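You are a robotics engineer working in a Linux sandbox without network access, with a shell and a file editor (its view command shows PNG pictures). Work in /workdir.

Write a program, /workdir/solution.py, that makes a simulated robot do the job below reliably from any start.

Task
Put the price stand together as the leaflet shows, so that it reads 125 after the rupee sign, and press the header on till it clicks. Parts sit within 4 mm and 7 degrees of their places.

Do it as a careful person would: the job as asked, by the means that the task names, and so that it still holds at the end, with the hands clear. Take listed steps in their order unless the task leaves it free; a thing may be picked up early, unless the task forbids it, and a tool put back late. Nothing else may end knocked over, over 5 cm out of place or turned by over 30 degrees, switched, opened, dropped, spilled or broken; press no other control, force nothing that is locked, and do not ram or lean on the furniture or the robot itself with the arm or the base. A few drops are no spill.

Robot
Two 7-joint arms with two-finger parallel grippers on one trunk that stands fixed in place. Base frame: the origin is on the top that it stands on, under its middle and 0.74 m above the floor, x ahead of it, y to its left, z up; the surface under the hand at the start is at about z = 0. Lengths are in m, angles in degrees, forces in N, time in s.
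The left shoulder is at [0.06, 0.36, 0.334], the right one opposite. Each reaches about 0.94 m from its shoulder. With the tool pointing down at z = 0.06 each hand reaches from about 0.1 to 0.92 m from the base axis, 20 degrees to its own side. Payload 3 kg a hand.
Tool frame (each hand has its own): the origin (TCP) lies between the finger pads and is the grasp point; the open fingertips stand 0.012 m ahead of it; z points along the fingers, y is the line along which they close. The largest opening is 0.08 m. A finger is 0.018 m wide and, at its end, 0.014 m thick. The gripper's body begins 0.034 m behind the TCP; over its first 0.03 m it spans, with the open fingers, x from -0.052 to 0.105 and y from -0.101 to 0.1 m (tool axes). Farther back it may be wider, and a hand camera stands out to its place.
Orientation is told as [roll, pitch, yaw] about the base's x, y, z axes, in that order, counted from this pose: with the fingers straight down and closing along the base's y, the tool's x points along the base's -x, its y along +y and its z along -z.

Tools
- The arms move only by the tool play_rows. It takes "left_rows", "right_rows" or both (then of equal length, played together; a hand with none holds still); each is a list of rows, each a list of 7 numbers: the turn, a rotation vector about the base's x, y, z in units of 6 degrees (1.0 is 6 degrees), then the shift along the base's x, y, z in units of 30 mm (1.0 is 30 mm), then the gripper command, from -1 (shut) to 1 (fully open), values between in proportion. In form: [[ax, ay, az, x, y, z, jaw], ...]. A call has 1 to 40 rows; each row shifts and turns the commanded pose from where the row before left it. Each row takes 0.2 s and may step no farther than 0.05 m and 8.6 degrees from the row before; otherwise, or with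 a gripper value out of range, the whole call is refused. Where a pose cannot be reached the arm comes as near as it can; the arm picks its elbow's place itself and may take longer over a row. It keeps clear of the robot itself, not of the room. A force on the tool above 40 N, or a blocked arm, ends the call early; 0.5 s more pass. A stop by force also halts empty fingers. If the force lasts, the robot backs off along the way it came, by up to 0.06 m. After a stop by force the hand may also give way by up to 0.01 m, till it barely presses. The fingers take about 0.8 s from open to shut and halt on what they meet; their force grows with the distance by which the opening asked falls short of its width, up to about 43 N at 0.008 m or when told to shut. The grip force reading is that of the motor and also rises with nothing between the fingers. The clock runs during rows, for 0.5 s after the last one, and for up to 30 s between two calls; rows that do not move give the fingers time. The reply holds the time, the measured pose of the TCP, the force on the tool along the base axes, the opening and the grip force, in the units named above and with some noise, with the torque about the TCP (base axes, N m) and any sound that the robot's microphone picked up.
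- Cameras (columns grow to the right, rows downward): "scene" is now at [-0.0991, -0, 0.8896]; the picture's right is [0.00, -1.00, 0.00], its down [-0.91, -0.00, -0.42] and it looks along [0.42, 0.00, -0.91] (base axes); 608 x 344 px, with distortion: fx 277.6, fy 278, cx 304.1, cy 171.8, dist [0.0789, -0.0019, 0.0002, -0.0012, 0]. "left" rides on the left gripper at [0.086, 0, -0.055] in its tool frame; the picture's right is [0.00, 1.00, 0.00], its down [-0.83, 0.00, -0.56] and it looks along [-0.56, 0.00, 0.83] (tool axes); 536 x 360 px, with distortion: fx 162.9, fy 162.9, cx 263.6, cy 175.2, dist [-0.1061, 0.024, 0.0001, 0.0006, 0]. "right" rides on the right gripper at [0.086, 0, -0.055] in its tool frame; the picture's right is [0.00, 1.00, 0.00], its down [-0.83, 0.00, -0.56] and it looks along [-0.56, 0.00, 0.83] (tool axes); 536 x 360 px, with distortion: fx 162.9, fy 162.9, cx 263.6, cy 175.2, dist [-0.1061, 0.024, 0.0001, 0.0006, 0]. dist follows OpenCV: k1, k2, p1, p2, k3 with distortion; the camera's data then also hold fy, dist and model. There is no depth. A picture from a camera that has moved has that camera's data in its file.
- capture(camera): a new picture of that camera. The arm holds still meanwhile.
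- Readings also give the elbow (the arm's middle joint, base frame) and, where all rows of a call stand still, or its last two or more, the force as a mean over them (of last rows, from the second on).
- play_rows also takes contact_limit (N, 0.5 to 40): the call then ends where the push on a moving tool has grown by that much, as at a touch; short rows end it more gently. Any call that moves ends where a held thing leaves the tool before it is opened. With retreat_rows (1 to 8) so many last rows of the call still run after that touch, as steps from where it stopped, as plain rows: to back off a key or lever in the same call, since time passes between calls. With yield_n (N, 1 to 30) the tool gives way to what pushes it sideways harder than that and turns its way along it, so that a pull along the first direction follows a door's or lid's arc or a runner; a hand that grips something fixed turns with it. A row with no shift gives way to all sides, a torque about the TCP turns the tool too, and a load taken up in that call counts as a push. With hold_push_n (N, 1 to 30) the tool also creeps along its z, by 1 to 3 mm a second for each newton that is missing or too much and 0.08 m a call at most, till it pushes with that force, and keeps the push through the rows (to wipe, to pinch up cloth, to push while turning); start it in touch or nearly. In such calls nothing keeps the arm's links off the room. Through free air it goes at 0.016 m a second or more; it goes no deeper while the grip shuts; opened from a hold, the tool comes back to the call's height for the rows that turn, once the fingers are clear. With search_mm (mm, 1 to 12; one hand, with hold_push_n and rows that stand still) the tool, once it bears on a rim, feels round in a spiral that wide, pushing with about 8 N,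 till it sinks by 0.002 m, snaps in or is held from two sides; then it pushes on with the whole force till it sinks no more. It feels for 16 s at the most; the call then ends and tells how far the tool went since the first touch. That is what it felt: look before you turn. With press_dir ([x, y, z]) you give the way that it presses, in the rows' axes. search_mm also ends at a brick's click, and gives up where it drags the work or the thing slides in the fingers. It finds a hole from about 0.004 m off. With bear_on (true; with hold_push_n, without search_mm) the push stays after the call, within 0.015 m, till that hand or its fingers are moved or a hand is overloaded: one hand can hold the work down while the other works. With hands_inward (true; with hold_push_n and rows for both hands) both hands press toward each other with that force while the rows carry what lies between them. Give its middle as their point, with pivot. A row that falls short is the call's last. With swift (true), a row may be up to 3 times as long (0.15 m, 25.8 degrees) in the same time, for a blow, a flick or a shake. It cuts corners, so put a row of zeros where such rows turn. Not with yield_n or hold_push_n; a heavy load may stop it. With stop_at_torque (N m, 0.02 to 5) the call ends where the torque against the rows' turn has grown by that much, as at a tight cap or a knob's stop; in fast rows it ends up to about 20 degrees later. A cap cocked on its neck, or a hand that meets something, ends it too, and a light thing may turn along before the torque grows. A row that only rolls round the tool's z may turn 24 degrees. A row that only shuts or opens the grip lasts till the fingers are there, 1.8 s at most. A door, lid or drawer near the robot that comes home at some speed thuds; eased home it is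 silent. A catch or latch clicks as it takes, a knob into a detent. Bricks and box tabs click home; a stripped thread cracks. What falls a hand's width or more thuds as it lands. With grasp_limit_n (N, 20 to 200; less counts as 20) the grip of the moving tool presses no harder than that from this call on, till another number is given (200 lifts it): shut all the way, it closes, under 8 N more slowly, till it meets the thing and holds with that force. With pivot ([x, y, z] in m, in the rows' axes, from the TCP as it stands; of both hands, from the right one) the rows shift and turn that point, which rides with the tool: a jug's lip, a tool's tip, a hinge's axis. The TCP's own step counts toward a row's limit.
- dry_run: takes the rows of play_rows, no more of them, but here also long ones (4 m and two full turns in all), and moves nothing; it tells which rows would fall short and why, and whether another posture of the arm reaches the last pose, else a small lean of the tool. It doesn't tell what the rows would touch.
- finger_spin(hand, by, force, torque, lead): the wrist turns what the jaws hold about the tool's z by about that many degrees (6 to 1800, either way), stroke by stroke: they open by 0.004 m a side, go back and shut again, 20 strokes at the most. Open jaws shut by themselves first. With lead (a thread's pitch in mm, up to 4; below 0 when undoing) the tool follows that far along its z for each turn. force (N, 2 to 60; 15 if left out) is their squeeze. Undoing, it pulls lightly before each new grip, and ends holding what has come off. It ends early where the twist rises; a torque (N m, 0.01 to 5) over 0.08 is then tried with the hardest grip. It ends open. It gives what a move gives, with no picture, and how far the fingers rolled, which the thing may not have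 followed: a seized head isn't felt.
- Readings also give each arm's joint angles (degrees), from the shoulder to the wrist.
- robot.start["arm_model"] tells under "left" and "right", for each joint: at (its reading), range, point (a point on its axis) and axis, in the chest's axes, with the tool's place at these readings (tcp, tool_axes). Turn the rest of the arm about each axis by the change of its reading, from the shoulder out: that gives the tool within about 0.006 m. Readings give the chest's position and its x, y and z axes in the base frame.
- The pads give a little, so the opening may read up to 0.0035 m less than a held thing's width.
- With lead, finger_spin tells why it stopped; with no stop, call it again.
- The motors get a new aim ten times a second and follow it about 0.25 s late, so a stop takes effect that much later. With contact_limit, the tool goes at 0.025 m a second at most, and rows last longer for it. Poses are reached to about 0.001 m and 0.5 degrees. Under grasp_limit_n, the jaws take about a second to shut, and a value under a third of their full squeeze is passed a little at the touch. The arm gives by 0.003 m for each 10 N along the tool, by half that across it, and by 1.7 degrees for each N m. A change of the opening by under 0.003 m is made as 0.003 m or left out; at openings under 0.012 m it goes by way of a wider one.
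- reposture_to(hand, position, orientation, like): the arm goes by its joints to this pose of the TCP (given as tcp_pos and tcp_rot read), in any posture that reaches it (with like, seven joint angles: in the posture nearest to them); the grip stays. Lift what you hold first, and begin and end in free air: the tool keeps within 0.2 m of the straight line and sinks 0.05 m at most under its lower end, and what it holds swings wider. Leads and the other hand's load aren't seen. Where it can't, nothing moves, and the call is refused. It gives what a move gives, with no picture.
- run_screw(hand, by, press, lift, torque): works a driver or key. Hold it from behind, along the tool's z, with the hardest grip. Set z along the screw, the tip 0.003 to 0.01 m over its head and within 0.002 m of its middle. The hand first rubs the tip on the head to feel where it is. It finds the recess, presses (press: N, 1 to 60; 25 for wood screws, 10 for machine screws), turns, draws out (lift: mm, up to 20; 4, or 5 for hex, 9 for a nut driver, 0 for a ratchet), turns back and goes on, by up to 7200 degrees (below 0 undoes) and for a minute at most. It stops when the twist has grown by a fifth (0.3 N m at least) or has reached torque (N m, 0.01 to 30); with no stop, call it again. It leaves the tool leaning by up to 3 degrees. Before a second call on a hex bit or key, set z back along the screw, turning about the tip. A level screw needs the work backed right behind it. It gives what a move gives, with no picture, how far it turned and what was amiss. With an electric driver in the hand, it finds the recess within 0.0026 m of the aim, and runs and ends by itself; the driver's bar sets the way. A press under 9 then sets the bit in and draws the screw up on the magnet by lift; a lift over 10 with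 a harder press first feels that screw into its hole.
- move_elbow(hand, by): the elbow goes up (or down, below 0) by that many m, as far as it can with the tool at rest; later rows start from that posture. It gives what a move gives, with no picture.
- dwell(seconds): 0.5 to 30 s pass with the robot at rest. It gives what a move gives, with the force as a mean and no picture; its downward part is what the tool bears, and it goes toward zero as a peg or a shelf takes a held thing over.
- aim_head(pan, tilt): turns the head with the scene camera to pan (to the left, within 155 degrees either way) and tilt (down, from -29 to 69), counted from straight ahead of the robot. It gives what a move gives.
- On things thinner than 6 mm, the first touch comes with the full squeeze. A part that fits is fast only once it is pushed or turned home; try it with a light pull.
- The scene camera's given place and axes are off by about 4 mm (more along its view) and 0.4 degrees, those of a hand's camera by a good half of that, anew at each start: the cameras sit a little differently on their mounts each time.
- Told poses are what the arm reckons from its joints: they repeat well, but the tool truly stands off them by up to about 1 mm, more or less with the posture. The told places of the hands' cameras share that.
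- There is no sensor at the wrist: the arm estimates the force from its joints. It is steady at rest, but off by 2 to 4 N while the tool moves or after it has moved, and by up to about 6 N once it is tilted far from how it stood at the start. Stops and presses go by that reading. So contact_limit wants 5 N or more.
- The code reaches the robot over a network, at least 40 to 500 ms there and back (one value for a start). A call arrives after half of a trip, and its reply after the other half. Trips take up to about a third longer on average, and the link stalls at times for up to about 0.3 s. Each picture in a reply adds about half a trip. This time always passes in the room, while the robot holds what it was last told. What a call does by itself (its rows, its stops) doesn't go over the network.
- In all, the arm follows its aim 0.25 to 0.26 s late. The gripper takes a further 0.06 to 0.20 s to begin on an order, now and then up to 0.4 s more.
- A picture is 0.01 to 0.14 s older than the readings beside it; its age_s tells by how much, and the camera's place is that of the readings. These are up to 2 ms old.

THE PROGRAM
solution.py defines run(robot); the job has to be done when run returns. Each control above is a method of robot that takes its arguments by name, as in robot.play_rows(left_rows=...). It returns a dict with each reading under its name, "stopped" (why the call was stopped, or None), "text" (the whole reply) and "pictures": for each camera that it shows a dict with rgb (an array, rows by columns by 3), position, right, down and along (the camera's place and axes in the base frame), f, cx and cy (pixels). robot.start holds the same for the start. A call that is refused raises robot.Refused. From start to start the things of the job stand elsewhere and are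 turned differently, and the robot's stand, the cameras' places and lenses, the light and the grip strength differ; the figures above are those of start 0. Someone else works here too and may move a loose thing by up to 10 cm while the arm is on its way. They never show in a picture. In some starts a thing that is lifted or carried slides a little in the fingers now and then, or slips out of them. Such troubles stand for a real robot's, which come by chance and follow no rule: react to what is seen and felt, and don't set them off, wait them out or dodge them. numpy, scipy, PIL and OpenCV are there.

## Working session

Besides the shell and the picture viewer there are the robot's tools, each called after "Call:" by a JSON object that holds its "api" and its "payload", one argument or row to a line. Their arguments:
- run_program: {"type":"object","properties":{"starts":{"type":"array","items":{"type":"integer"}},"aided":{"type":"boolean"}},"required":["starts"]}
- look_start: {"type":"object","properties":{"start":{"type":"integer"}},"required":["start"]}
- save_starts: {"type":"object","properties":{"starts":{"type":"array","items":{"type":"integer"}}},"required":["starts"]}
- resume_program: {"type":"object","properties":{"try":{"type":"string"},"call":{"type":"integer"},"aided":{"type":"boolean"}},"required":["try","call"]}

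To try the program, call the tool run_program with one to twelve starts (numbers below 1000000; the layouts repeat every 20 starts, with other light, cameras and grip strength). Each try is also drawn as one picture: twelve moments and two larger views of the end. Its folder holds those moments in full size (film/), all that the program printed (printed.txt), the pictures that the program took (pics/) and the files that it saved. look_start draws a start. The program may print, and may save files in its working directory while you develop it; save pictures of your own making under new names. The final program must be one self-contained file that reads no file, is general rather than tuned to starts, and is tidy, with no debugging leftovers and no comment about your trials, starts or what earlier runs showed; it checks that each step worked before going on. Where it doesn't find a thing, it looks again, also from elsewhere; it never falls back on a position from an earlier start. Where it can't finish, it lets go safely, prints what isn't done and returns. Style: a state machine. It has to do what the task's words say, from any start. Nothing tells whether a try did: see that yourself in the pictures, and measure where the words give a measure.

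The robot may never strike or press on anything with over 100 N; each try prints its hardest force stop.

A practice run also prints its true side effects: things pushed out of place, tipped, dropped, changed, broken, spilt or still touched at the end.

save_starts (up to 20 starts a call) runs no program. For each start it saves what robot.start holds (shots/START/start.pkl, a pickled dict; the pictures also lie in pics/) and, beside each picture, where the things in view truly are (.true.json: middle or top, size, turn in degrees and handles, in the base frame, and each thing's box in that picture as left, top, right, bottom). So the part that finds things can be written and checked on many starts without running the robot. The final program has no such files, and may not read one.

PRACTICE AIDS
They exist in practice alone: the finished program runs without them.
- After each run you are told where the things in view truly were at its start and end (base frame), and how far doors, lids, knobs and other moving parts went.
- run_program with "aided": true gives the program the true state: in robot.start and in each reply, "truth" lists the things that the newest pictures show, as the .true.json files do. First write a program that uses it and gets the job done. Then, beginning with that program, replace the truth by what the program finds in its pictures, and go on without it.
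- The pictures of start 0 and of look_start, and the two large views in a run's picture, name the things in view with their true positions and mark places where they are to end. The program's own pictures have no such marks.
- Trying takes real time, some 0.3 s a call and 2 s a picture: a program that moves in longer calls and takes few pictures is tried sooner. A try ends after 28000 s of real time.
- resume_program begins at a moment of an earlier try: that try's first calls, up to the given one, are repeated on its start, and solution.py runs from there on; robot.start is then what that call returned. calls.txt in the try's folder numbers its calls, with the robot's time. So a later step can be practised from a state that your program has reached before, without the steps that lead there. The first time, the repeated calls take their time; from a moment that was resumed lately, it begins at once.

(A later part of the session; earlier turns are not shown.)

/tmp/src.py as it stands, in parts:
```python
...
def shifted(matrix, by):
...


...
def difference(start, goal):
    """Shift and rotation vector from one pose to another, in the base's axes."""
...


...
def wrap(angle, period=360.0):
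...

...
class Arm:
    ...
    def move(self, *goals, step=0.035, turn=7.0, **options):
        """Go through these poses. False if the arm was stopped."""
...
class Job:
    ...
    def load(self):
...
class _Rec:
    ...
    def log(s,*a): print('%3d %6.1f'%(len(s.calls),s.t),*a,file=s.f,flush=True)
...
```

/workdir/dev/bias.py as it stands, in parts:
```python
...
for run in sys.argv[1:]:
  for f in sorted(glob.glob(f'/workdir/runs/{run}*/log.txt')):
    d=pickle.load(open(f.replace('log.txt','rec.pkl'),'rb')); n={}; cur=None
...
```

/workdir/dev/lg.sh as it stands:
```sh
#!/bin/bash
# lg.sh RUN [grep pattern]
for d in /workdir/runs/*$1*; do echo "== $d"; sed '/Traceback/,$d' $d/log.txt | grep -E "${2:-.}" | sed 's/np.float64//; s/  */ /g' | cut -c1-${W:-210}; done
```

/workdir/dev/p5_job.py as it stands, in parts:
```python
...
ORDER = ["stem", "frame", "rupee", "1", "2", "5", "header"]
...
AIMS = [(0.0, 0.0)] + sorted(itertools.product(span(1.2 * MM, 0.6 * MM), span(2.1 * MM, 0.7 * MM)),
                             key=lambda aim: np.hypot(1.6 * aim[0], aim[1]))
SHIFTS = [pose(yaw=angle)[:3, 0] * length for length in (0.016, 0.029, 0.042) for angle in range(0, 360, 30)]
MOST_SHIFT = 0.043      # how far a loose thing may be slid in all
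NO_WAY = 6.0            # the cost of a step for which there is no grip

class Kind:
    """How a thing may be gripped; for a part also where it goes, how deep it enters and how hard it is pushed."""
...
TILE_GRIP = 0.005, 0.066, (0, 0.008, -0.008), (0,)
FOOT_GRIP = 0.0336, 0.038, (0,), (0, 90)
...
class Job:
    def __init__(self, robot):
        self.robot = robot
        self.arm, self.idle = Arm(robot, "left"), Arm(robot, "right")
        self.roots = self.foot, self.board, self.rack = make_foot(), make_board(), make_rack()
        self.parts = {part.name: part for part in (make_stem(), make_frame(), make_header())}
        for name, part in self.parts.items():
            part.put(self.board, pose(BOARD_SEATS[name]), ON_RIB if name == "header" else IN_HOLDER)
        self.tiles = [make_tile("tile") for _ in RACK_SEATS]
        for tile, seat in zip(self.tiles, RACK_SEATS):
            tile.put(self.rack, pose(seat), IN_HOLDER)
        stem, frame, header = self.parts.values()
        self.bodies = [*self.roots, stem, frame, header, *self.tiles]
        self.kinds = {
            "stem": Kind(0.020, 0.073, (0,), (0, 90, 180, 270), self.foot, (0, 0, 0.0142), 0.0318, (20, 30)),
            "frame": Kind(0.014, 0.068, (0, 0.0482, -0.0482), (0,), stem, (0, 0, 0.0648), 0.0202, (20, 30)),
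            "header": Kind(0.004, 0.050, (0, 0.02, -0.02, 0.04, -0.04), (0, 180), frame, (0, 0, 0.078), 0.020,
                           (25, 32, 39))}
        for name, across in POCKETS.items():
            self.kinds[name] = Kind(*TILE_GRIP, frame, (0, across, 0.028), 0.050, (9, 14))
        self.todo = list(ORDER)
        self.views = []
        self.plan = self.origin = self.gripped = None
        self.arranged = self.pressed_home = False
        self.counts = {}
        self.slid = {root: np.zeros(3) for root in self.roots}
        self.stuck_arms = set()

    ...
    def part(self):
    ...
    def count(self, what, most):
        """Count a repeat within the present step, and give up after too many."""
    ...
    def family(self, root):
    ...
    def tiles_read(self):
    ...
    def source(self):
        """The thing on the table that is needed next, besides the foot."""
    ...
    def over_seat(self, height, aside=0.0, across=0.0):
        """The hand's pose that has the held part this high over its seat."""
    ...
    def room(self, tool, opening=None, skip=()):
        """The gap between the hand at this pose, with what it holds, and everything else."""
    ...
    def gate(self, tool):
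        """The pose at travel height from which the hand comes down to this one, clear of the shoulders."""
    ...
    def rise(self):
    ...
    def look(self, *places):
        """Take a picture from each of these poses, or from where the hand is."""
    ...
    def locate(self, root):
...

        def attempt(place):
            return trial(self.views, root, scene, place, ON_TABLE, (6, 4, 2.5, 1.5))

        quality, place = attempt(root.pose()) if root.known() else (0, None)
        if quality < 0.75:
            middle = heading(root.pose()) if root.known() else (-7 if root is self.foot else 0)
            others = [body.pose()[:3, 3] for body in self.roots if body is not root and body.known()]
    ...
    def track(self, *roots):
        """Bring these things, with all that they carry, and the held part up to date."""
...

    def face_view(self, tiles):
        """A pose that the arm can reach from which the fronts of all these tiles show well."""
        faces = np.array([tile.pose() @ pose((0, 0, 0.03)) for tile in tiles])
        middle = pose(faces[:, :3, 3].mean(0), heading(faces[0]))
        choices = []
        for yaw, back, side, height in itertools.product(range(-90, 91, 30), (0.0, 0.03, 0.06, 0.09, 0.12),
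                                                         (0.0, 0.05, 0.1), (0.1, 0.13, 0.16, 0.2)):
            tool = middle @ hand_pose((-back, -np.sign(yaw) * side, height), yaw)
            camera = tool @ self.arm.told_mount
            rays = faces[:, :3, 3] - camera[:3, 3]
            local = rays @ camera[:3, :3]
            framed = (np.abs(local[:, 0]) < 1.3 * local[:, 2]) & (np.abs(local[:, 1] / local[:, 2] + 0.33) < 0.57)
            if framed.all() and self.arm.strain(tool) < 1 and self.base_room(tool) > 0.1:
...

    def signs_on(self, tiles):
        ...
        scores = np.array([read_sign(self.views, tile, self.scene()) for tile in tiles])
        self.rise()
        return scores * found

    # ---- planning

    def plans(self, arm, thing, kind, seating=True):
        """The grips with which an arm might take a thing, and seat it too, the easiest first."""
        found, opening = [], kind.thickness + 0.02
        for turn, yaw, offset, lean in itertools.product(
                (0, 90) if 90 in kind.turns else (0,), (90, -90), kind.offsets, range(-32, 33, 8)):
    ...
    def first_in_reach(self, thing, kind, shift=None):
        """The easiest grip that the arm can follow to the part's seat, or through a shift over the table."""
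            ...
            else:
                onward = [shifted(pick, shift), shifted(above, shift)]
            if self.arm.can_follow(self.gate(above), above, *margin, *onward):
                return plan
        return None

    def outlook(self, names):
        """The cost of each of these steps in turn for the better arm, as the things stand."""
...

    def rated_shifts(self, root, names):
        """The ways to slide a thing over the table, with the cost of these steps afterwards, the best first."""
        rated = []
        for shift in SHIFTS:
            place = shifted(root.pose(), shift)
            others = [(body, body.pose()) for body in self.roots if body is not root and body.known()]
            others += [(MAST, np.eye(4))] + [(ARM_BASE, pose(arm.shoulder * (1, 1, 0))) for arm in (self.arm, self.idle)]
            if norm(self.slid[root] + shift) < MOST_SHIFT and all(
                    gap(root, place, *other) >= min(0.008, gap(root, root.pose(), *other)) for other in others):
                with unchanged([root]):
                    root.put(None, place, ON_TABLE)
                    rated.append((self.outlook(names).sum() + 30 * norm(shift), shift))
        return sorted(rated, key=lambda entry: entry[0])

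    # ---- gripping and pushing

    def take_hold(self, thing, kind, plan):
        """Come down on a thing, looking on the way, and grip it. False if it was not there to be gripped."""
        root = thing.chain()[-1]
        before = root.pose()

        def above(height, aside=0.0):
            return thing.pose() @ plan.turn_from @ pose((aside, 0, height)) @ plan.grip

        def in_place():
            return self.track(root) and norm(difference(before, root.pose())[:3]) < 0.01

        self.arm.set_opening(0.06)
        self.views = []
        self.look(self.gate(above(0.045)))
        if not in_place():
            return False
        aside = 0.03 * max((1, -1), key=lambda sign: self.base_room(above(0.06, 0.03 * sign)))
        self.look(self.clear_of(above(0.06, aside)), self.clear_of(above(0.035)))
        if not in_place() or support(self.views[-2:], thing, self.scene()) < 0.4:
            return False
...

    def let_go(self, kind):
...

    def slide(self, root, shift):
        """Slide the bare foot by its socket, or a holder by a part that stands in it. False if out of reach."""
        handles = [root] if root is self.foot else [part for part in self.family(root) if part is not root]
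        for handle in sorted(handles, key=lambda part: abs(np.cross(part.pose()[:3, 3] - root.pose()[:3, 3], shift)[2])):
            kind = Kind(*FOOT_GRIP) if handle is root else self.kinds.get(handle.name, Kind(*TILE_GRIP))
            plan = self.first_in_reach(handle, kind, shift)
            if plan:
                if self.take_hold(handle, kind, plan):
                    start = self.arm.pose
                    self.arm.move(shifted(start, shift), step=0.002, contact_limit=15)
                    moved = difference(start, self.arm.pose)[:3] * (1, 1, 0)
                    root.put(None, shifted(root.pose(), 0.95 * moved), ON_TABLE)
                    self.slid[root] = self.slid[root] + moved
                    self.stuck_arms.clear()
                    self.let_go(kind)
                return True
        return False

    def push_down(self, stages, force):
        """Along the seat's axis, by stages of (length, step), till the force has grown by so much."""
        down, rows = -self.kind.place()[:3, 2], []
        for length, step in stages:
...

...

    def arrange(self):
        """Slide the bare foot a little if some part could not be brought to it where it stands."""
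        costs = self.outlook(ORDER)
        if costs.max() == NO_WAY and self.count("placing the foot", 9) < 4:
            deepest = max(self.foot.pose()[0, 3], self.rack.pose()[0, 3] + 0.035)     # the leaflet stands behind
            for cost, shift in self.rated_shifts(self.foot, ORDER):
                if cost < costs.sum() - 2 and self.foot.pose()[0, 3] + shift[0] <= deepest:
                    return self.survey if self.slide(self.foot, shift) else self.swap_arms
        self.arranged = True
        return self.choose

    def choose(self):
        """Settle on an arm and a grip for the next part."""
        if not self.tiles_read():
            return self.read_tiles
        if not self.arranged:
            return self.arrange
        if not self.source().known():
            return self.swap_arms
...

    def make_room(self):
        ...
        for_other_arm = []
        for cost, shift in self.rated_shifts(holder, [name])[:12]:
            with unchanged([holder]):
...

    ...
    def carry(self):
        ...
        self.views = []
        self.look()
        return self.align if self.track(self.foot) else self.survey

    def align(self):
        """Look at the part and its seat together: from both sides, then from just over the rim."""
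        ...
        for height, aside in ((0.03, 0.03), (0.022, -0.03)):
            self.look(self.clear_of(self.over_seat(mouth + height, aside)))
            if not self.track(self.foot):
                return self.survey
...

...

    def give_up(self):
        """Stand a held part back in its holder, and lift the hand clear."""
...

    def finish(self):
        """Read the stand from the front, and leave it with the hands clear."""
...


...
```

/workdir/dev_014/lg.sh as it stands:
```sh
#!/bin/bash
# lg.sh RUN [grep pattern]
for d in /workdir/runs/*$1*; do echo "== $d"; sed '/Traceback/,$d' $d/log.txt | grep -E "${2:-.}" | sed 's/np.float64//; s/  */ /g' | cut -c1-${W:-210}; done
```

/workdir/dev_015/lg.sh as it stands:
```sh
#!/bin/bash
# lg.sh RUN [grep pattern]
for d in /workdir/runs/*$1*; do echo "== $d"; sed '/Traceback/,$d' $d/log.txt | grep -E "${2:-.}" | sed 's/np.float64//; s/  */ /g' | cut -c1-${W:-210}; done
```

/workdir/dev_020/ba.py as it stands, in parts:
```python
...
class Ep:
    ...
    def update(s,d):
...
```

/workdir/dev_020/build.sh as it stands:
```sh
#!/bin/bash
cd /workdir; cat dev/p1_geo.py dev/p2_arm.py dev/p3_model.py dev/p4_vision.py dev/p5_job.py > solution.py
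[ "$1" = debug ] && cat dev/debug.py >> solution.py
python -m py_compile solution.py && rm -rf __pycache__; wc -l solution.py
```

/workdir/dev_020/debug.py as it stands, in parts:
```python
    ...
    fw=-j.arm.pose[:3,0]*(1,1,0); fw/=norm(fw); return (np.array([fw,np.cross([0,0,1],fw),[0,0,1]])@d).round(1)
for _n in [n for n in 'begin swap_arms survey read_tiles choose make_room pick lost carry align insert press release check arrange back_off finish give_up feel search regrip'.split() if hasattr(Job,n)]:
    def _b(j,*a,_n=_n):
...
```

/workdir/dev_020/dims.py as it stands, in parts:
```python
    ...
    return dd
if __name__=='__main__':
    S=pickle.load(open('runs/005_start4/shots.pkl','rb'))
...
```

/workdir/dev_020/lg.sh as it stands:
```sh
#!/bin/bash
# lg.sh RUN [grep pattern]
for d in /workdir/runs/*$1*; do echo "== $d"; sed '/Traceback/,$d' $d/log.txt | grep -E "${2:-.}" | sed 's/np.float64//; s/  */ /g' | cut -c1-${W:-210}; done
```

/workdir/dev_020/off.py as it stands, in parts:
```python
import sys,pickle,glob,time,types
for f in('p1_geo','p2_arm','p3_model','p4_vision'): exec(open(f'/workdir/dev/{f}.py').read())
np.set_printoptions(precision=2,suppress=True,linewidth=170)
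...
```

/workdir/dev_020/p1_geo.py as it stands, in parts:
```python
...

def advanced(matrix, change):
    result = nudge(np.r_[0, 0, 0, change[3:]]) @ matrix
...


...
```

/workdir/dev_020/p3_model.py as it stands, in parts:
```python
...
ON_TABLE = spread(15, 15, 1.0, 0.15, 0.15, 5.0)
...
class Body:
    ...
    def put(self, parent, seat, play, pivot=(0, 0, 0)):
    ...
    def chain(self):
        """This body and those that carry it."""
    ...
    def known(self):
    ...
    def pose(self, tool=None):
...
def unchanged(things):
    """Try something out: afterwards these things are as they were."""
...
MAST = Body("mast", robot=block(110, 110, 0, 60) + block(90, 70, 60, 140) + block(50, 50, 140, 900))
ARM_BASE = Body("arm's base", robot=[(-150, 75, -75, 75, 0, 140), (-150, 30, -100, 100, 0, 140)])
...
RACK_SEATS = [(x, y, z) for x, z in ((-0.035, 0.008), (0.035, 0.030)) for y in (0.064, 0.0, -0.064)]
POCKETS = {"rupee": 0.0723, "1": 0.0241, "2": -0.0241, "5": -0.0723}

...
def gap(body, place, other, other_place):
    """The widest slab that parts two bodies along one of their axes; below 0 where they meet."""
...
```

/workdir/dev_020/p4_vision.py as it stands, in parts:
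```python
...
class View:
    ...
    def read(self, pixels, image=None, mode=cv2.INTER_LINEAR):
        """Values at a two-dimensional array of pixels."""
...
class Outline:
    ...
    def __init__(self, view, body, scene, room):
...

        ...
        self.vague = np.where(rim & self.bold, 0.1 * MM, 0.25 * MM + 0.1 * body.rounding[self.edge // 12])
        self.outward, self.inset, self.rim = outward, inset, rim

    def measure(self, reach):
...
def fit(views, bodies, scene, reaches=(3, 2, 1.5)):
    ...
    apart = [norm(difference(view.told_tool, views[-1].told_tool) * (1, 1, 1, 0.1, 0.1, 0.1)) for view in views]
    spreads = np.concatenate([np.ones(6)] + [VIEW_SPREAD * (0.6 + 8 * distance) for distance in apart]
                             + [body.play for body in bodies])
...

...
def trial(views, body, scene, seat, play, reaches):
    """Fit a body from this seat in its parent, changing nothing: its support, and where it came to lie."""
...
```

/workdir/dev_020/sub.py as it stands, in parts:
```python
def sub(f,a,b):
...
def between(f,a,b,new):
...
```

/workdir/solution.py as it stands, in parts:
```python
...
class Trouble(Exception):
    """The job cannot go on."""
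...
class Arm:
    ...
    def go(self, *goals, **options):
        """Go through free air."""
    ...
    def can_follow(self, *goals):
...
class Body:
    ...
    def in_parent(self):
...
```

```bash
cd /workdir; python - <<'E'
import json,glob
for s in range(20):
    t={}
    for f in glob.glob(f'/workdir/shots/{s}/**/*.true.json',recursive=True):
        x=json.load(open(f)); t.update({y['name']:y for y in (x['things'] if isinstance(x,dict) else x)})
    if s==0: print(t.keys()); print(t['price stand foot'])
    print(s,' | '.join('%s %s %s'%(n[:6],[round(v,3) for v in t[n]['centre'][:2]],t[n]['yaw']) for n in t if n in('price stand foot','parts holder','tile holder') or 'leaf' in n or 'instr' in n))
E
ls runs/020_start99; dev/lg.sh 020_start99 | head -90
```

```text
dict_keys(['price stand foot', 'square stem', 'price frame', 'rupee sign tile', 'figure one tile', 'figure two tile', 'figure five tile', 'offer header', 'price stand leaflet', 'parts holder', 'figure three tile', 'tile holder'])
{'name': 'price stand foot', 'centre': [0.293, 0.029, 0.023], 'size': [0.125, 0.125, 0.046], 'yaw': -23.0, 'tilt': 0, 'foot_top_z': [0.0, 0.046], 'box': [58, -35, 173, 34]}
0 price  [0.293, 0.029] -23.0 | price  [0.502, 0.031] -90.0 | parts  [0.281, 0.277] -83.0 | tile h [0.269, -0.219] -102.0
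1 price  [0.28, 0.079] 134.0 | price  [0.582, 0.102] -91.0 | parts  [0.332, 0.329] -85.0 | tile h [0.316, -0.162] -93.0
2 price  [0.226, 0.0] 168.0 | price  [0.473, -0.008] -94.0 | tile h [0.213, -0.209] -91.0 | parts  [0.232, 0.258] -93.0
3 price  [0.356, 0.098] 89.0 | price  [0.587, 0.153] -81.0 | parts  [0.334, 0.303] -95.0 | tile h [0.316, -0.164] -93.0
4 price  [0.302, 0.027] -63.0 | price  [0.559, 0.112] -94.0 | tile h [0.325, -0.205] -90.0 | parts  [0.331, 0.301] -87.0
5 price  [0.289, 0.059] 36.0 | price  [0.531, 0.049] -91.0 | parts  [0.285, 0.333] -83.0 | tile h [0.265, -0.158] -94.0
6 price  [0.318, 0.035] -12.0 | price  [0.526, 0.019] -88.0 | parts  [0.284, 0.264] -85.0
7 price  [0.314, 0.045] -75.0 | price  [0.588, 0.018] -83.0 | parts  [0.33, 0.305] -90.0 | tile h [0.328, -0.16] -89.0
8 price  [0.303, -0.032] 158.0 | price  [0.566, -0.057] -90.0 | tile h [0.326, -0.255] -83.0 | parts  [0.329, 0.25] -77.0
9 price  [0.263, 0.1] 21.0 | price  [0.583, 0.22] -84.0 | parts  [0.326, 0.349] -94.0 | tile h [0.33, -0.105] -86.0
10 price  [0.361, 0.108] -120.0 | price  [0.58, 0.2] -86.0 | tile h [0.325, -0.107] -92.0 | parts  [0.332, 0.403] -102.0
11 price  [0.246, 0.025] -51.0 | price  [0.536, 0.003] -93.0 | tile h [0.252, -0.214] -101.0 | parts  [0.275, 0.269] -75.0
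12 price  [0.229, 0.008] 51.0 | price  [0.514, -0.014] -90.0 | parts  [0.278, 0.26] -84.0 | tile h [0.28, -0.208] -93.0
13 price  [0.327, -0.042] -137.0 | price  [0.587, 0.043] -95.0 | tile h [0.31, -0.262] -94.0 | parts  [0.333, 0.204] -100.0
14 price  [0.295, 0.051] -2.0 | price  [0.526, 0.114] -93.0 | parts  [0.284, 0.298] -87.0 | tile h [0.27, -0.163] -96.0
15 price  [0.198, 0.027] -49.0 | price  [0.485, 0.057] -97.0 | parts  [0.226, 0.273] -96.0 | tile h [0.217, -0.206] -88.0
16 price  [0.309, -0.032] -120.0 | price  [0.563, -0.04] -91.0 | tile h [0.328, -0.26] -89.0 | parts  [0.327, 0.232] -75.0
17 price  [0.286, 0.063] -165.0 | price  [0.583, 0.134] -98.0 | parts  [0.328, 0.304] -95.0 | tile h [0.299, -0.164] -98.0
18 price  [0.163, -0.038] 76.0 | price  [0.431, -0.125] -91.0 | tile h [0.212, -0.262] -95.0
19 price  [0.215, 0.057] 80.0 | price  [0.514, 0.102] -85.0 | parts  [0.275, 0.27] -85.0 | tile h [0.269, -0.214] -91.0
calls.txt
film
film.png
log.txt
pics
printed.txt
rec.pkl
solution.py
== /workdir/runs/020_start99
 0 0.0 BEGIN ['stem'] l 
 6 12.2 SURVEY ['stem'] l 
 14 21.1 trial foot 0.26 [-15.3 2.5 -0.1]
 14 21.1 trial foot 0.58 [320.6 335.8 -0.3]
 14 21.1 trial tile holder 0.63 [250.7 258.8 0. ]
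 14 21.1 trial tile holder 0.68 [340.8 261. 0.3]
 14 21.1 track True 4 foot s0.98 T[0.1 1.3 1. ]/-0.5/t0 ; tile h s0.95 T[-0.6 2.1 -1.7]/-0.0/t0
 14 21.1 trial parts holder 0.57 [368.3 282.4 -0.2]
 14 21.1 CHOOSE ['stem'] l 
 14 21.1 READ_TILES ['stem'] l 
 19 30.6 track True 2 tile h s0.93 T[-0.5 1.7 -0.8]/-0.1/t0 ; stem s0.48 [0. 0. 0. 0. 0. 0.] T[-0.5 3.4 -0.6]/-0.6/t0
 19 30.6 sign 5 [0.61 0.96]
 19 30.6 sign rupee [0.5 0.94]
 19 30.6 sign 7 [0.6 0.98]
 19 30.6 sign 2 [0.61 0.96]
 19 30.6 sign 3 [0.64 0.97]
 19 30.6 sign 1 [0.5 0.98]
 20 32.9 CHOOSE ['stem'] l 
 20 32.9 ARRANGE ['stem'] l 
 20 32.9 outlook [0.64 0.12 6. 0.8 0.06 0.57 0.08]
 21 32.9 plan l foot c0.1 o0 y-90 l0 0>0
 23 44.1 track True 1 foot s0.92 T[ 0.4 1.9 -0.3]/-0.5/t0 ; stem s0.00 [0. 0. 0. 0. 0. 0.] T[-0.5 3.4 -0.6]/-0.6/t0
 27 47.1 trial foot 0.27 [213.9 57.4 3. ]
 27 47.1 trial foot 0.31 [180.1 56.9 -0.4]
 27 47.1 trial foot 0.13 [-41.3 -16.9 -2.3]
 27 47.1 trial foot 0.17 [492.5 3.3 2.4]
 27 47.1 track False 3 foot s0.21 T[64.4 1.9 -0.3]/-0.5/t0 ; stem s0.00 [0. 0. 0. 0. 0. 0.] T[-0.5 3.4 -0.6]/-0.6/t0
 27 47.1 slide foot [-21. -36. 0.] True [0. 0. 0.]
 27 47.1 SURVEY ['stem'] l 
 36 60.8 trial foot 0.29 [214.8 47.6 -0.2]
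 36 60.8 trial foot 0.29 [-10.2 -0.7 -0.5]
 36 60.8 trial foot 0.12 [322.5 345.9 0. ]
 36 60.8 track True 4 foot s0.97 T[0.2 1.4 0.3]/0.4/t0 ; parts s0.98 ; stem s0.70 [-0. -0.2 -0. -0. -0.1 0.1] T[-0.9 1.5 -0.6]/-0.3/t0
 36 60.8 CHOOSE ['stem'] l 
 36 60.8 ARRANGE ['stem'] l 
 36 60.8 outlook [0.76 0.17 6. 1.25 0.39 0.01 0.13]
 37 60.8 plan l foot c0.6 o0 y-90 l0 0>0
 39 71.1 track True 1 foot s0.92 T[ 0.2 2.1 -0.1]/0.3/t0 ; stem s0.00 [-0. -0.2 -0. -0. -0.1 0.1] T[-0.9 1.5 -0.6]/-0.3/t0
 43 74.2 track True 3 foot s0.98 T[ 0.8 0.6 -0.7]/0.4/t0 ; stem s0.00 [-0. -0.2 -0. -0. -0.1 0.1] T[-0.9 1.5 -0.6]/-0.3/t0
 43 74.2 seen take_hold foot 0.98 z 0.0
 44 75.6 grip 0.054 0.054 F [-1.3 -0.2 1. ]
 46 78.5 home_in True [-0. 0.6 -0.47 0.14 -0.03 -0.2 ] F [-0.9 0.4 1.5]
 47 79.7 grip 0 0.034 F [-0.9 -1.6 -0.4]
 49 82.0 grip 0.05 0.05 F [-0.7 2.2 0.2]
 50 83.4 slide foot [ 21. -36. 0.] True [ 2. -3. 0.]
 50 83.4 SURVEY ['stem'] l 
 59 95.9 track True 4 foot s0.97 T[-0.4 2.2 0.3]/0.4/t0 ; parts s0.98 ; stem s0.74 [ 0. -0.2 -0. -0. -0.1 -0.1] T[-0.9 1.8 -0.4]/-0.5/t0
 59 95.9 CHOOSE ['stem'] l 
 59 95.9 ARRANGE ['stem'] l 
 59 95.9 outlook [0.72 0.17 6. 1.23 0.33 0.01 0.13]
 59 95.9 CHOOSE ['stem'] l 
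 59 95.9 SWAP_ARMS ['stem'] l 
 66 120.4 SURVEY ['stem'] r 
 74 129.9 track True 4 foot s0.98 T[-0.7 1.3 0.1]/0.5/t0 ; parts s0.98 T[-0.6 0.5 -8.4]/-0.3/t0 ; stem s0.76 [-0.1 0.1 -0. -0. 0.2 -0.1] T[-1.4 1. -1. ]/-0.4/t0
 74 129.9 CHOOSE ['stem'] r 
 75 129.9 plan r stem c0.8 o0 y90 l0 90>90
 75 129.9 PICK ['stem'] r 
 77 132.7 track True 1 parts s0.92 T[-0.7 1. -8.4]/-0.4/t0 ; stem s0.53 [ 0.3 -0.2 -0. 0. 0.3 -0.1] T[-1. 1.3 -1. ]/-0.5/t0
 81 135.7 track True 3 parts s0.97 T[-0.9 0.2 -8.3]/-0.4/t0 ; stem s0.67 [ 0. -0. 0.1 0.1 0.2 0.2] T[-1.5 0.6 -0.7]/-0.2/t0
 81 135.7 seen take_hold stem 0.66 z 6.0
 82 137.4 grip 0.04 0.0399 F [-0.3 -3.3 2.8]
 88 143.4 home_in True [-0.19 0.21 0.41 -0.27 0.01 0.18] F [ 1.3 1.2 -0.4]
 89 144.6 grip 0 0.0199 F [1.2 0.1 0.7]
 90 144.6 noted [ 0.6 0.4 0. -0.2 -0. 0.1] T[-0.9 -0.4 -0.7]/-0.1/t0 s0.80
 91 146.3 CARRY ['stem'] r h=15.9 F=[-1.7 -1.6 -0.6] w=19.9 
 94 150.8 track True 1 foot s0.92 T[-1.3 2.1 -0.2]/0.6/t0 ; stem s0.90 [ 0. -0.5 0.2 -0.2 -0. -0. ] T[ 0.2 -0.6 0.1]/-0.4/t0
 94 150.8 ALIGN ['stem'] r h=211.6 F=[0.9 0.3 0.8] w=19.9 
 96 152.7 track True 2 foot s0.97 T[-1.6 1.7 -0.1]/0.5/t0 ; stem s0.94 [-0. -0.6 0.3 -0.1 -0.1 -0. ] T[0.1 0. 0.2]/-0.3/t0
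 98 154.1 track True 3 foot s0.98 T[-1.6 1.9 -0.2]/0.5/t0 ; stem s0.95 [-0. -0.6 0.3 -0.1 -0.1 -0. ] T[-0.1 -0. 0.3]/0.2/t0
101 156.7 track True 4 foot s0.99 T[-1.6 1.8 -0.2]/0.5/t0 ; stem s0.93 [-0. -0.6 0.3 -0.1 -0.1 -0. ] T[ 0.1 -0.2 0.2]/-0.4/t1
101 156.7 INSERT ['stem'] r h=39.6 F=[-0.4 -3.1 0.9] w=19.9 D [-2. 1.7 0.4] mount [-2.03 -0.52 -1.54 -0.13 0.1 0.17]
105 160.6 home_in True [ 0.27 -0.03 1.66 -0.3 -0.14 -0.22] F [-0.6 -1.1 1.6]
106 163.1 pushed 6 h=30.46 over mouth -1.34 F [-1.9 -2.4 3.7]
107 168.1 !! play_rows {'hold_push_n': 10, 'search_mm': 3, 'press_dir': [0, 0, -1]} STOP the right tool went since the first touch: [0.0009, -0.0014, -0.0304] | stopped in row 3 (right hand): it sank and bears 
107 168.1 PRESS ['stem'] r h=-0.0 F=[-1.7 -1.3 2.7] w=19.9 
108 170.1 pushed 20 h=-0.13 over mouth -31.93 F [-2.4 -1.7 2.2]
108 170.1 RELEASE ['stem'] r h=-0.1 F=[-2.4 -1.7 2.2] w=19.9 
109 171.1 grip 0.036 0.0359 F [-1.9 -1.5 0.9]
110 172.7 CHECK ['stem'] r h=39.8 F=[0.4 0.8 0.3] w=35.9 
114 174.9 track True 2 foot s0.98 T[-1.7 0.8 -0.3]/0.3/t0 ; stem s0.79 [-0. 0.3 -0.2 0.4 0.1 0.7] T[-1.6 0.8 -0.7]/1.1/t0
114 174.9 track True 2 foot s0.98 T[-1.7 0.8 -0.3]/0.3/t0 ; stem s0.79 [-0. 0.3 -0.2 0.4 0.1 0.7] T[-1.6 0.8 -0.7]/1.1/t0
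114 174.9 seen check stem 0.79 z 14.2
114 174.9 CHOOSE ['frame'] r 
116 177.4 plan r frame c0.2 o0 y90 l0 0>0
116 177.4 PICK ['frame'] r 
118 180.3 track True 1 parts s0.94 T[-0.1 1.6 -8.4]/-0.3/t0 ; frame s0.73 [-0.3 -0.2 0. 0. 0.1 0. ] T[-0.6 1.7 -0.4]/-0.3/t0
122 183.3 track True 3 parts s0.96 T[-0.1 1.5 -8. ]/-0.4/t0 ; frame s0.93 [-0.1 -0.2 -0.1 -0. -0. -0.1] T[-0.5 1.6 -0.2]/-0.5/t0
122 183.3 seen take_hold frame 0.96 z 18.0
123 185.1 grip 0.034 0.034 F [ 1.3 -1. 1.2]
```

View /workdir/start0/pics/000_scene.png

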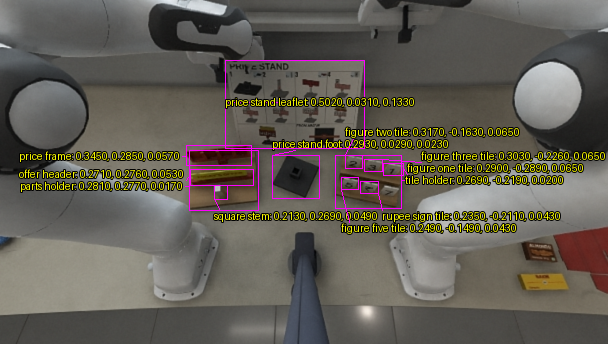

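```bash
cd /workdir; grep -H " slide " runs/01[345]*/log.txt runs/020*/log.txt | sed 's/runs\///; s/\/log.txt//'; python - <<'E'
import pickle,glob,re,numpy as np
for d in sorted(glob.glob('/workdir/runs/01[45]*')+glob.glob('/workdir/runs/020*')):
    L=[l for l in open(d+'/log.txt') if ' slide ' in l]
    if not L: continue
    c=pickle.load(open(d+'/rec.pkl','rb'))['calls']
    for i,(n,kw,r) in enumerate(c):
        if kw.get('contact_limit')==15 and isinstance(r,dict):
            s='left' if 'left_rows' in kw else 'right'
            p=[x for x in c[:i] if isinstance(x[2],dict) and s+'_contact_force' in x[2]][-1][2]
            print(d[-12:],i,s,np.round(np.sum(kw[s+'_rows'],0)[3:6]*30),'moved',np.round((np.array(r[s+'_tcp_pos'])-p[s+'_tcp_pos'])*1e3),'F0',p[s+'_contact_force'],'F',r[s+'_contact_force'],r['stopped'] and r['stopped'][:40], 'w',r[s+'_width'])
E
```

```text
015_start62: 33   67.6   slide foot [21. 36.  0.] True [15. 25.  0.]
015_start62: 56  106.6   slide foot [  8. -14.   0.] True [16. 22.  0.]
015_start62:108  176.6   slide parts holder [42.  0.  0.] True [42. -0.  0.]
015_start68: 36   80.5   slide foot [ 0. 42.  0.] True [ 0. 39.  0.]
015_start70: 80   89.1   slide parts holder [ 25. -15.   0.] True [ 25. -14.   0.]
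015_start73: 33   61.2   slide foot [-25.  14.   0.] True [-26.  15.   0.]
015_start75: 64   87.2   slide parts holder [42.  0.  0.] True [42.  0.  0.]
015_start76: 39   65.0   slide foot [-29.   0.   0.] True [-1. -0.  0.]
015_start76: 61  103.9   slide foot [-29.   0.   0.] True [-27.  -1.   0.]
015_start78:143  220.3   slide tile holder [21. 36.  0.] True [22. 37.  0.]
015_start78:288  423.8   slide tile holder [ 15. -25.   0.] True [37. 12.  0.]
015_start79: 34   62.4   slide foot [ -8. -14.   0.] True [ -7. -12.   0.]
015_start79: 59  102.4   slide foot [ -0. -16.   0.] True [ -7. -20.   0.]
020_start99: 27   47.1   slide foot [-21. -36.   0.] True [0. 0. 0.]
020_start99: 50   83.4   slide foot [ 21. -36.   0.] True [ 2. -3.  0.]
/015_start62 30 left [21. 36.  0.] moved [15. 25.  1.] F0 [2.3, 0.4, 2.2] F [1.7, 2.8, 2.7] stopped in row 17 (left hand): the force w 0.034
/015_start62 53 left [  8. -14.   0.] moved [ 1. -2.  0.] F0 [2.3, 0.3, 1.3] F [8.4, 2.0, 6.4] stopped in row 4 (left hand): the force  w 0.034
/015_start62 105 right [42.  0.  0.] moved [42. -0.  0.] F0 [-1.6, 1.1, 0.1] F [-6.1, 1.6, -0.5] None w 0.014
/015_start68 33 left [ 0. 42.  0.] moved [ 0. 39.  0.] F0 [1.8, -0.5, -0.7] F [1.3, -4.7, 2.0] None w 0.034
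/015_start70 77 right [ 25. -15.   0.] moved [ 25. -14.   0.] F0 [-1.3, -0.5, -1.0] F [-3.9, -0.6, -0.2] None w 0.004
/015_start73 30 left [-25.  14.   0.] moved [-26.  15.  -1.] F0 [-1.0, 0.4, 2.7] F [-2.8, 2.9, 3.6] None w 0.034
/015_start75 61 right [42.  0.  0.] moved [42.  0. -0.] F0 [1.9, -2.8, 0.1] F [-2.2, -1.6, 1.7] None w 0.004
/015_start76 36 left [-29.   0.   0.] moved [-1. -0.  0.] F0 [-5.0, 1.3, 1.4] F [-4.8, 1.1, 0.6] stopped in row 3 (left hand): the force  w 0.0339
/015_start76 58 left [-29.   0.   0.] moved [-27.  -1.  -0.] F0 [-1.6, 3.0, 3.3] F [0.5, 0.9, 0.3] None w 0.0339
/015_start78 140 left [21. 36.  0.] moved [22. 37.  0.] F0 [-0.8, -0.6, 1.4] F [-1.9, -2.4, -0.1] None w 0.0043
/015_start78 285 left [ 15. -25.   0.] moved [ 15. -25.   0.] F0 [0.2, -0.3, 1.4] F [-2.4, 0.6, -0.6] None w 0.0043
/015_start79 31 left [ -8. -14.   0.] moved [ -7. -12.   0.] F0 [2.8, 2.5, 5.9] F [-0.8, 3.3, 8.3] stopped in row 8 (left hand): the force  w 0.0339
/015_start79 56 left [  0. -16.   0.] moved [ 0. -8.  0.] F0 [2.2, 1.8, -0.9] F [2.3, 4.3, 5.8] stopped in row 7 (left hand): the force  w 0.0339
/020_start99 47 left [ 21. -36.   0.] moved [ 2. -3. -0.] F0 [-0.9, -1.6, -0.4] F [-2.0, 0.1, 0.9] stopped in row 4 (left hand): the force  w 0.034
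```

```bash
cd /workdir; cat dev/sub.py; cat > /tmp/e.py <<'E'
exec(open('/workdir/dev/sub.py').read())
J='/workdir/dev/p5_job.py'; V='/workdir/dev/p4_vision.py'; M='/workdir/dev/p3_model.py'
sub(M,'"rupee": 0.0723, "1": 0.0241, "2": -0.0241, "5": -0.0723','"rupee": 0.0727, "1": 0.0242, "2": -0.0242, "5": -0.0727')
sub(V,"        self.outward, self.inset, self.rim = outward, inset, rim\n","")
sub(J,'''SHIFTS = [pose(yaw=angle)[:3, 0] * length for length in (0.016, 0.029, 0.042) for angle in range(0, 360, 30)]
MOST_SHIFT = 0.043      # how far a loose thing may be slid in all
''','''SHIFTS = [pose(yaw=angle)[:3, 0] * length for length in (0.016, 0.029, 0.042, 0.06, 0.08, 0.10)
          for angle in range(0, 360, 30)]
MOST_SHIFT = 0.043      # how far a holder may be slid in all
''')
sub(J,'''        self.plan = self.origin = self.gripped = None
        self.arranged = self.pressed_home = False
''','''        self.plan = self.origin = self.gripped = self.arranged_for = None
        self.pressed_home = False
''')
sub(J,'''        def attempt(place):
            return trial(self.views, root, scene, place, ON_TABLE, (6, 4, 2.5, 1.5))

        quality, place = attempt(root.pose()) if root.known() else (0, None)
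        if quality < 0.75:
''','''        def attempt(place, reaches=(6, 4, 2.5, 1.5)):
            return trial(self.views, root, scene, place, ON_TABLE, reaches)

        quality, place = attempt(root.pose(), (2.5, 1.5)) if root.known() else (0, None)
        if quality < 0.88 and root.known():
            quality, place = max((quality, place), attempt(root.pose()), key=lambda result: result[0])
        if quality < 0.75:
''')
sub(J,'''                onward = [shifted(pick, shift), shifted(above, shift)]
            if self.arm.can_follow''','''                onward = [shifted(pick, shift), shifted(above, shift)]
                if self.room(onward[0], kind.thickness + 0.02, self.family(thing.chain()[-1])) < 0.004:
                    continue
            if self.arm.can_follow''')
s=open(J).read()
a=s.index('    def rated_shifts'); b=s.index('    # ---- gripping and pushing')
s=s[:a]+'''    def rated_shifts(self, root, names):
        """The ways to move a thing over the table, each with the costs of these steps afterwards, the best first."""
        others = [(body, body.pose()) for body in self.roots if body is not root and body.known()]
        others += [(MAST, np.eye(4))] + [(ARM_BASE, pose(arm.shoulder * (1, 1, 0))) for arm in (self.arm, self.idle)]
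        deepest = max(root.pose()[0, 3], self.rack.pose()[0, 3] + 0.05)       # the leaflet stands behind
        rated = []
        for shift in SHIFTS:
            place, far = shifted(root.pose(), shift), norm(self.slid[root] + shift) > MOST_SHIFT
            allowed = place[0, 3] <= deepest if root is self.foot else not far
            if allowed and all(gap(root, shifted(root.pose(), share * shift), *other)
                               >= min(0.008, gap(root, root.pose(), *other)) for other in others for share in (0.5, 1)):
                with unchanged([root]):
                    root.put(None, place, ON_TABLE)
                    costs = self.outlook(names)
                rated.append((costs.sum() + 20 * norm(shift) + far, costs, shift))
        return [entry[1:] for entry in sorted(rated, key=lambda entry: entry[0])]

'''+s[b:]
a=s.index('    def slide(self'); b=s.index('    def push_down')
s=s[:a]+'''    def slide(self, root, shift):
        """Move the bare foot by its socket, or else drag a thing by a part that stands in it. False if out of reach."""
        handles = [part for part in self.family(root) if part.parent is root] or [root] * (root is self.foot)
        for handle in sorted(handles, key=lambda part: abs(np.cross(part.pose()[:3, 3] - root.pose()[:3, 3], shift)[2])):
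            kind = Kind(*FOOT_GRIP) if handle is root else self.kinds.get(handle.name, Kind(*TILE_GRIP))
            plan = self.first_in_reach(handle, kind, shift)
            if plan:
                if self.take_hold(handle, kind, plan):
                    start, lift = self.arm.pose, (0, 0, 0.005 * (handle is root))
                    self.arm.move(shifted(start, lift), step=0.002)
                    self.arm.move(shifted(self.arm.pose, shift), step=0.002, contact_limit=15)
                    moved = difference(start, self.arm.pose)[:3] * (1, 1, 0)
                    self.arm.move(shifted(start, moved), step=0.001)
                    root.put(None, shifted(root.pose(), moved), ON_TABLE)
                    self.slid[root] = self.slid[root] + moved
                    self.stuck_arms.clear()
                    self.let_go(kind)
                return True
        return False

'''+s[b:]
a=s.index('    def arrange(self'); b=s.index('        if not self.source().known():')
s=s[:a]+'''    def arrange(self):
        """Move the foot if some part could not be brought to it where it stands."""
        blocked = (self.outlook(self.todo) == NO_WAY).sum()
        if blocked and "frame" in self.todo and self.count("placing the foot", 12) < 7:
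            shifts = [shift for costs, shift in self.rated_shifts(self.foot, self.todo)
                      if (costs == NO_WAY).sum() < blocked]
            if shifts:
                return self.survey if any(self.slide(self.foot, shift) for shift in shifts[:3]) else self.swap_arms
        self.arranged_for = self.foot.pose()
        return self.choose

    def choose(self):
        """Settle on an arm and a grip for the next part."""
        if not self.tiles_read():
            return self.read_tiles
        if self.arranged_for is None or norm(difference(self.arranged_for, self.foot.pose())[:3]) > 0.01:
            return self.arrange
'''+s[b:]
s=s.replace("for cost, shift in self.rated_shifts(holder, [name])[:12]:","for _, shift in self.rated_shifts(holder, [name])[:12]:")
open(J,'w').write(s)
E
python /tmp/e.py; cat > dev/layouts.py <<'E'
"""best plan per part and arm in every layout, without the robot"""
import sys,json,glob,pickle
exec(''.join(open(f'/workdir/dev/{f}.py').read() for f in('p1_geo','p2_arm','p3_model','p4_vision','p5_job')))
class R: pass
def job_for(s):
    t={}
    for f in glob.glob(f'/workdir/shots/{s}/**/*.true.json',recursive=True):
        x=json.load(open(f)); t.update({y['name']:y for y in (x['things'] if isinstance(x,dict) else x)})
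    t.setdefault('parts holder',dict(centre=[.212,.2],yaw=-90)); t.setdefault('tile holder',dict(centre=[.275,-.2],yaw=-90))
    r=R(); r.start=pickle.load(open(f'/workdir/shots/{s}/start.pkl','rb')); j=Job(r)
    for b,n in((j.foot,'price stand foot'),(j.board,'parts holder'),(j.rack,'tile holder')):
        h=t[n]['yaw']+90; b.put(None,pose((*t[n]['centre'][:2],0),wrap(h+7,90)-7 if b is j.foot else h),ON_TABLE)
    for tile,n in zip(j.tiles,['5','rupee','7','2','3','1']): tile.name=n; j.parts[n]=tile
    return j
if __name__=='__main__':
  import time; np.set_printoptions(precision=1,suppress=True)
  for s in sys.argv[1:]:
    s,*d=s.split(','); j=job_for(int(s)); t=time.time()
    if d: j.foot.seat=shifted(j.foot.seat,(float(d[0])/1e3,float(d[1])/1e3,0))
    c=j.outlook(ORDER); print(s,d,c,end=' ')
    if c.max()==NO_WAY:
        for costs,sh in j.rated_shifts(j.foot,ORDER):
            if (costs==NO_WAY).sum()<(c==NO_WAY).sum(): print('->',(sh*1e3).round(),costs,end=' '); break
    print('%.0fs'%(time.time()-t),flush=True)
E
python dev/layouts.py $(seq 0 19) 19,-64,0 19,80,0 16,70,0 8,70,0 13,70,0 2,-50,0
```

```text
def sub(f,a,b):
    f='/workdir/dev/'+f; s=open(f).read(); assert s.count(a)==1,(f,s.count(a),a); open(f,'w').write(s.replace(a,b))
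def between(f,a,b,new):
    f='/workdir/dev/'+f; s=open(f).read(); i=s.index(a); j=s.index(b,i+1) if b else len(s); open(f,'w').write(s[:i]+new+s[j:])
0 [] [0.6 0.2 0.3 0.2 0.1 1.6 0.1] 0s
1 [] [0.3 0.4 0.5 0.4 0.3 0.3 0.4] 0s
2 [] [2.5 0.  0.5 1.  6.  6.  1. ] -> [36. 21.  0.] 8.02230226206229 9s
3 [] [0.1 0.2 0.2 0.2 0.1 0.1 0.1] 0s
4 [] [0.3 0.5 0.4 0.1 0.1 0.1 0.2] 0s
5 [] [0.3 0.7 1.  0.2 0.2 0.2 0.5] 0s
6 [] [0.2 0.1 0.3 0.2 0.7 0.2 0. ] 0s
7 [] [0.4 0.4 0.4 0.  1.5 0.1 0.2] 0s
8 [] [0.1 0.2 0.3 0.5 0.2 6.  0.1] -> [ 0. 42.  0.] 3.0511875064642844 9s
9 [] [0.4 1.1 0.2 0.1 0.  1.1 0.7] 0s
10 [] [2.7 0.6 0.4 0.3 0.3 0.2 1.6] 0s
11 [] [0.5 0.4 0.4 0.4 0.3 0.3 0.4] 0s
12 [] [0.8 0.3 0.4 0.3 0.2 0.2 0.3] 0s
13 [] [0.1 0.  0.4 0.6 0.3 6.  0.1] -> [-25.  14.   0.] 2.873059279885674 8s
14 [] [0.1 0.  0.6 0.1 0.9 0.5 0. ] 0s
15 [] [2.7 0.3 0.7 0.8 0.3 0.3 2.3] 0s
16 [] [0.2 0.2 0.3 0.7 0.2 6.  0.2] -> [-29.   0.   0.] 2.8071863247593107 9s
17 [] [0.3 0.3 0.9 0.1 0.  0.4 0.2] 0s
18 [] [0.4 0.6 2.5 2.3 0.  0.  0.2] 0s
19 [] [0.7 0.1 6.  0.8 0.1 0.6 0.1] -> [ -8. -14.   0.] 3.681731617515736 7s
19 ['-64', '0'] [0.8 0.2 6.  1.3 0.4 0.  0.1] -> [ 21. -36.   0.] 4.1201213925126225 6s
19 ['80', '0'] [0.7 0.1 0.6 0.2 1.  0.1 0. ] 0s
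16 ['70', '0'] [0.1 0.2 0.4 0.7 0.6 2.1 0.2] 0s
8 ['70', '0'] [0.1 0.1 0.4 0.5 0.7 0.3 0.1] 0s
13 ['70', '0'] [0.1 0.1 0.5 0.7 1.  2.2 0.1] 0s
2 ['-50', '0'] [2.4 0.1 1.  0.9 0.  6.  1.2] -> [-29.   0.   0.] 7.4101396466647484 9sTraceback (most recent call last):
  File "/tmp/e.py", line 3, in <module>
    sub(M,'"rupee": 0.0723, "1": 0.0241, "2": -0.0241, "5": -0.0723','"rupee": 0.0727, "1": 0.0242, "2": -0.0242, "5": -0.0727')
    ~~~^^^^^^^^^^^^^^^^^^^^^^^^^^^^^^^^^^^^^^^^^^^^^^^^^^^^^^^^^^^^^^^^^^^^^^^^^^^^^^^^^^^^^^^^^^^^^^^^^^^^^^^^^^^^^^^^^^^^^^^^^
  File "<string>", line 2, in sub
FileNotFoundError: [Errno 2] No such file or directory: '/workdir/dev//workdir/dev/p3_model.py'
```

```bash
cd /workdir; sed -i "s#^J=.*#J='p5_job.py'; V='p4_vision.py'; M='p3_model.py'#; s#open(J)#open('/workdir/dev/'+J)#; s#open(J,'w')#open('/workdir/dev/'+J,'w')#" /tmp/e.py; python /tmp/e.py && python dev/layouts.py 2 8 13 16 19 19,-64,0 2,-50,0 15,-50,30 18,0,60 9,0,-80 10,0,-100 12,-70,0 11,-70,0
```

```text
2 [] [2.5 0.  0.5 1.  6.  6.  1. ] -> [36. 21.  0.] [2.5 0.  0.4 1.  1.6 0.1 1. ] 12s
8 [] [0.1 0.2 0.3 0.5 0.2 6.  0.1] -> [ 0. 42.  0.] [0.1 0.2 0.3 0.5 0.2 0.2 0.2] 13s
13 [] [0.1 0.  0.4 0.6 0.3 6.  0.1] -> [-25.  14.   0.] [0.1 0.  0.4 0.6 0.3 0.3 0.2] 9s
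16 [] [0.2 0.2 0.3 0.7 0.2 6.  0.2] -> [-29.   0.   0.] [0.2 0.2 0.3 0.6 0.2 0.2 0.2] 12s
19 [] [0.7 0.1 6.  0.8 0.1 0.6 0.1] -> [-21. -36.   0.] [0.7 0.1 1.2 0.3 0.  0.  0.1] 12s
19 ['-64', '0'] [0.8 0.2 6.  1.3 0.4 0.  0.1] -> [ 21. -36.   0.] [0.8 0.1 1.4 0.5 0.  0.  0.1] 9s
2 ['-50', '0'] [2.4 0.1 1.  0.9 0.  6.  1.2] -> [-29.   0.   0.] [2.5 0.1 1.6 1.  0.  0.  1.3] 11s
15 ['-50', '30'] [2.8 0.3 6.  2.4 0.9 0.3 2.7] -> [ 36. -21.   0.] [2.7 0.3 1.1 1.1 0.3 0.3 2.3] 5s
18 ['0', '60'] [0.  0.1 6.  2.8 0.  0.1 2.3] -> [ -0. -42.   0.] [0.  0.1 3.  2.3 0.  0.  0.1] 6s
9 ['0', '-80'] [0.5 1.1 6.  0.1 6.  6.  0.7] -> [-50.  87.   0.] [0.4 1.  0.2 0.2 0.  0.  0.7] 28s
10 ['0', '-100'] [2.7 0.7 6.  0.3 6.  6.  1.6] -> [  0. 100.   0.] [2.7 0.6 0.4 0.3 0.3 0.2 1.6] 11s
12 ['-70', '0'] [0.8 0.4 0.9 0.2 0.1 2.7 0.3] 0s
11 ['-70', '0'] [0.5 0.5 0.8 0.4 0.2 0.2 0.4] 0s
```

```bash
cd /workdir; cat > /tmp/e.py <<'E'
exec(open('/workdir/dev/sub.py').read())
J='p5_job.py'
sub(J,'''    def face_view(self, tiles):''','''    def still_there(self, root):
        """Track a thing. False if it is not found, or if it has been moved."""
        before = root.pose()
        return self.track(root) and distance(before, root.pose()) < 0.01

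    def face_view(self, tiles):''')
sub('p1_geo.py','''def advanced(''','''def distance(start, goal):
    return norm(goal[:3, 3] - start[:3, 3])


def advanced(''')
sub('p4_vision.py',"(0.6 + 8 * distance) for distance in apart]","(0.6 + 8 * length) for length in apart]")
sub(J,'''        root = thing.chain()[-1]
        before = root.pose()

''','''        root = thing.chain()[-1]

''')
sub(J,'''        def in_place():
            return self.track(root) and norm(difference(before, root.pose())[:3]) < 0.01

''','')
sub(J,"        if not in_place():\n","        if not self.still_there(root):\n")
sub(J,"if not in_place() or support","if not self.still_there(root) or support")
sub(J,"norm(difference(self.arranged_for, self.foot.pose())[:3]) > 0.01","distance(self.arranged_for, self.foot.pose()) > 0.01")
sub(J,'''        self.rise()
        self.arm.go(self.gate(self.over_seat(0)), step=0.025)
        self.views = []
        self.look()
        return self.align if self.track(self.foot) else self.survey
''','''        self.rise()
        seated = self.over_seat(0)
        if distance(self.arranged_for, self.foot.pose()) > 0.01 and not self.arm.can_follow(self.gate(seated), seated):
            return self.put_back
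        self.arm.go(self.gate(seated), step=0.025)
        self.views = []
        self.look()
        return self.align if self.still_there(self.foot) else self.survey
''')
sub(J,'''aside)))
            if not self.track(self.foot):''','''aside)))
            if not self.still_there(self.foot):''')
sub(J,'''        self.look()
        if not self.track(self.foot):
            return self.survey
        if free''','''        self.look()
        if not self.still_there(self.foot):
            return self.survey
        if free''')
between(J,"    def give_up(self):","    def finish(self):",'''    def put_back(self):
        """Stand the held part back in its holder."""
        holder, seat, play, turn = self.origin
        tools = [holder.pose() @ seat @ turn @ pose((*aim, 0)) @ inv(self.part.in_parent()) for aim in AIMS[:9]]
        self.rise()
        self.arm.go(self.gate(tools[0]))
        for tool in tools:
            self.arm.go(shifted(tool, (0, 0, 0.03)))
            self.arm.move(shifted(tool, (0, 0, -0.003)), step=0.003, contact_limit=6)
            if self.arm.pose[2, 3] < tool[2, 3] + 0.003:
                break
        self.part.put(holder, seat, play)
        self.let_go(self.kind)
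        return self.survey

    def give_up(self):
        if self.load():
            self.put_back()
        self.rise()

''')
sub('debug.py',"back_off finish give_up","back_off finish put_back give_up")
E
python /tmp/e.py && dev/build.sh debug && cat >> solution.py <<'E'
_ar=Job.arrange
def arrange(j):
    if not hasattr(j,'_did'):
        j._did=1; j.slide(j.foot,np.array([0.08,0.0,0])); return j.survey
    return _ar(j)
Job.arrange=arrange
_ca=Job.carry
def carry_(j):
    if j.todo[0] in('stem','frame','rupee') and not hasattr(j,'_pb'+j.todo[0]):
        setattr(j,'_pb'+j.todo[0],1); j.rise(); return j.put_back
    if j.todo[0]=='rupee': raise Trouble('test over')
    return _ca(j)
Job.carry=carry_
E
```

```text
1448 solution.py
```

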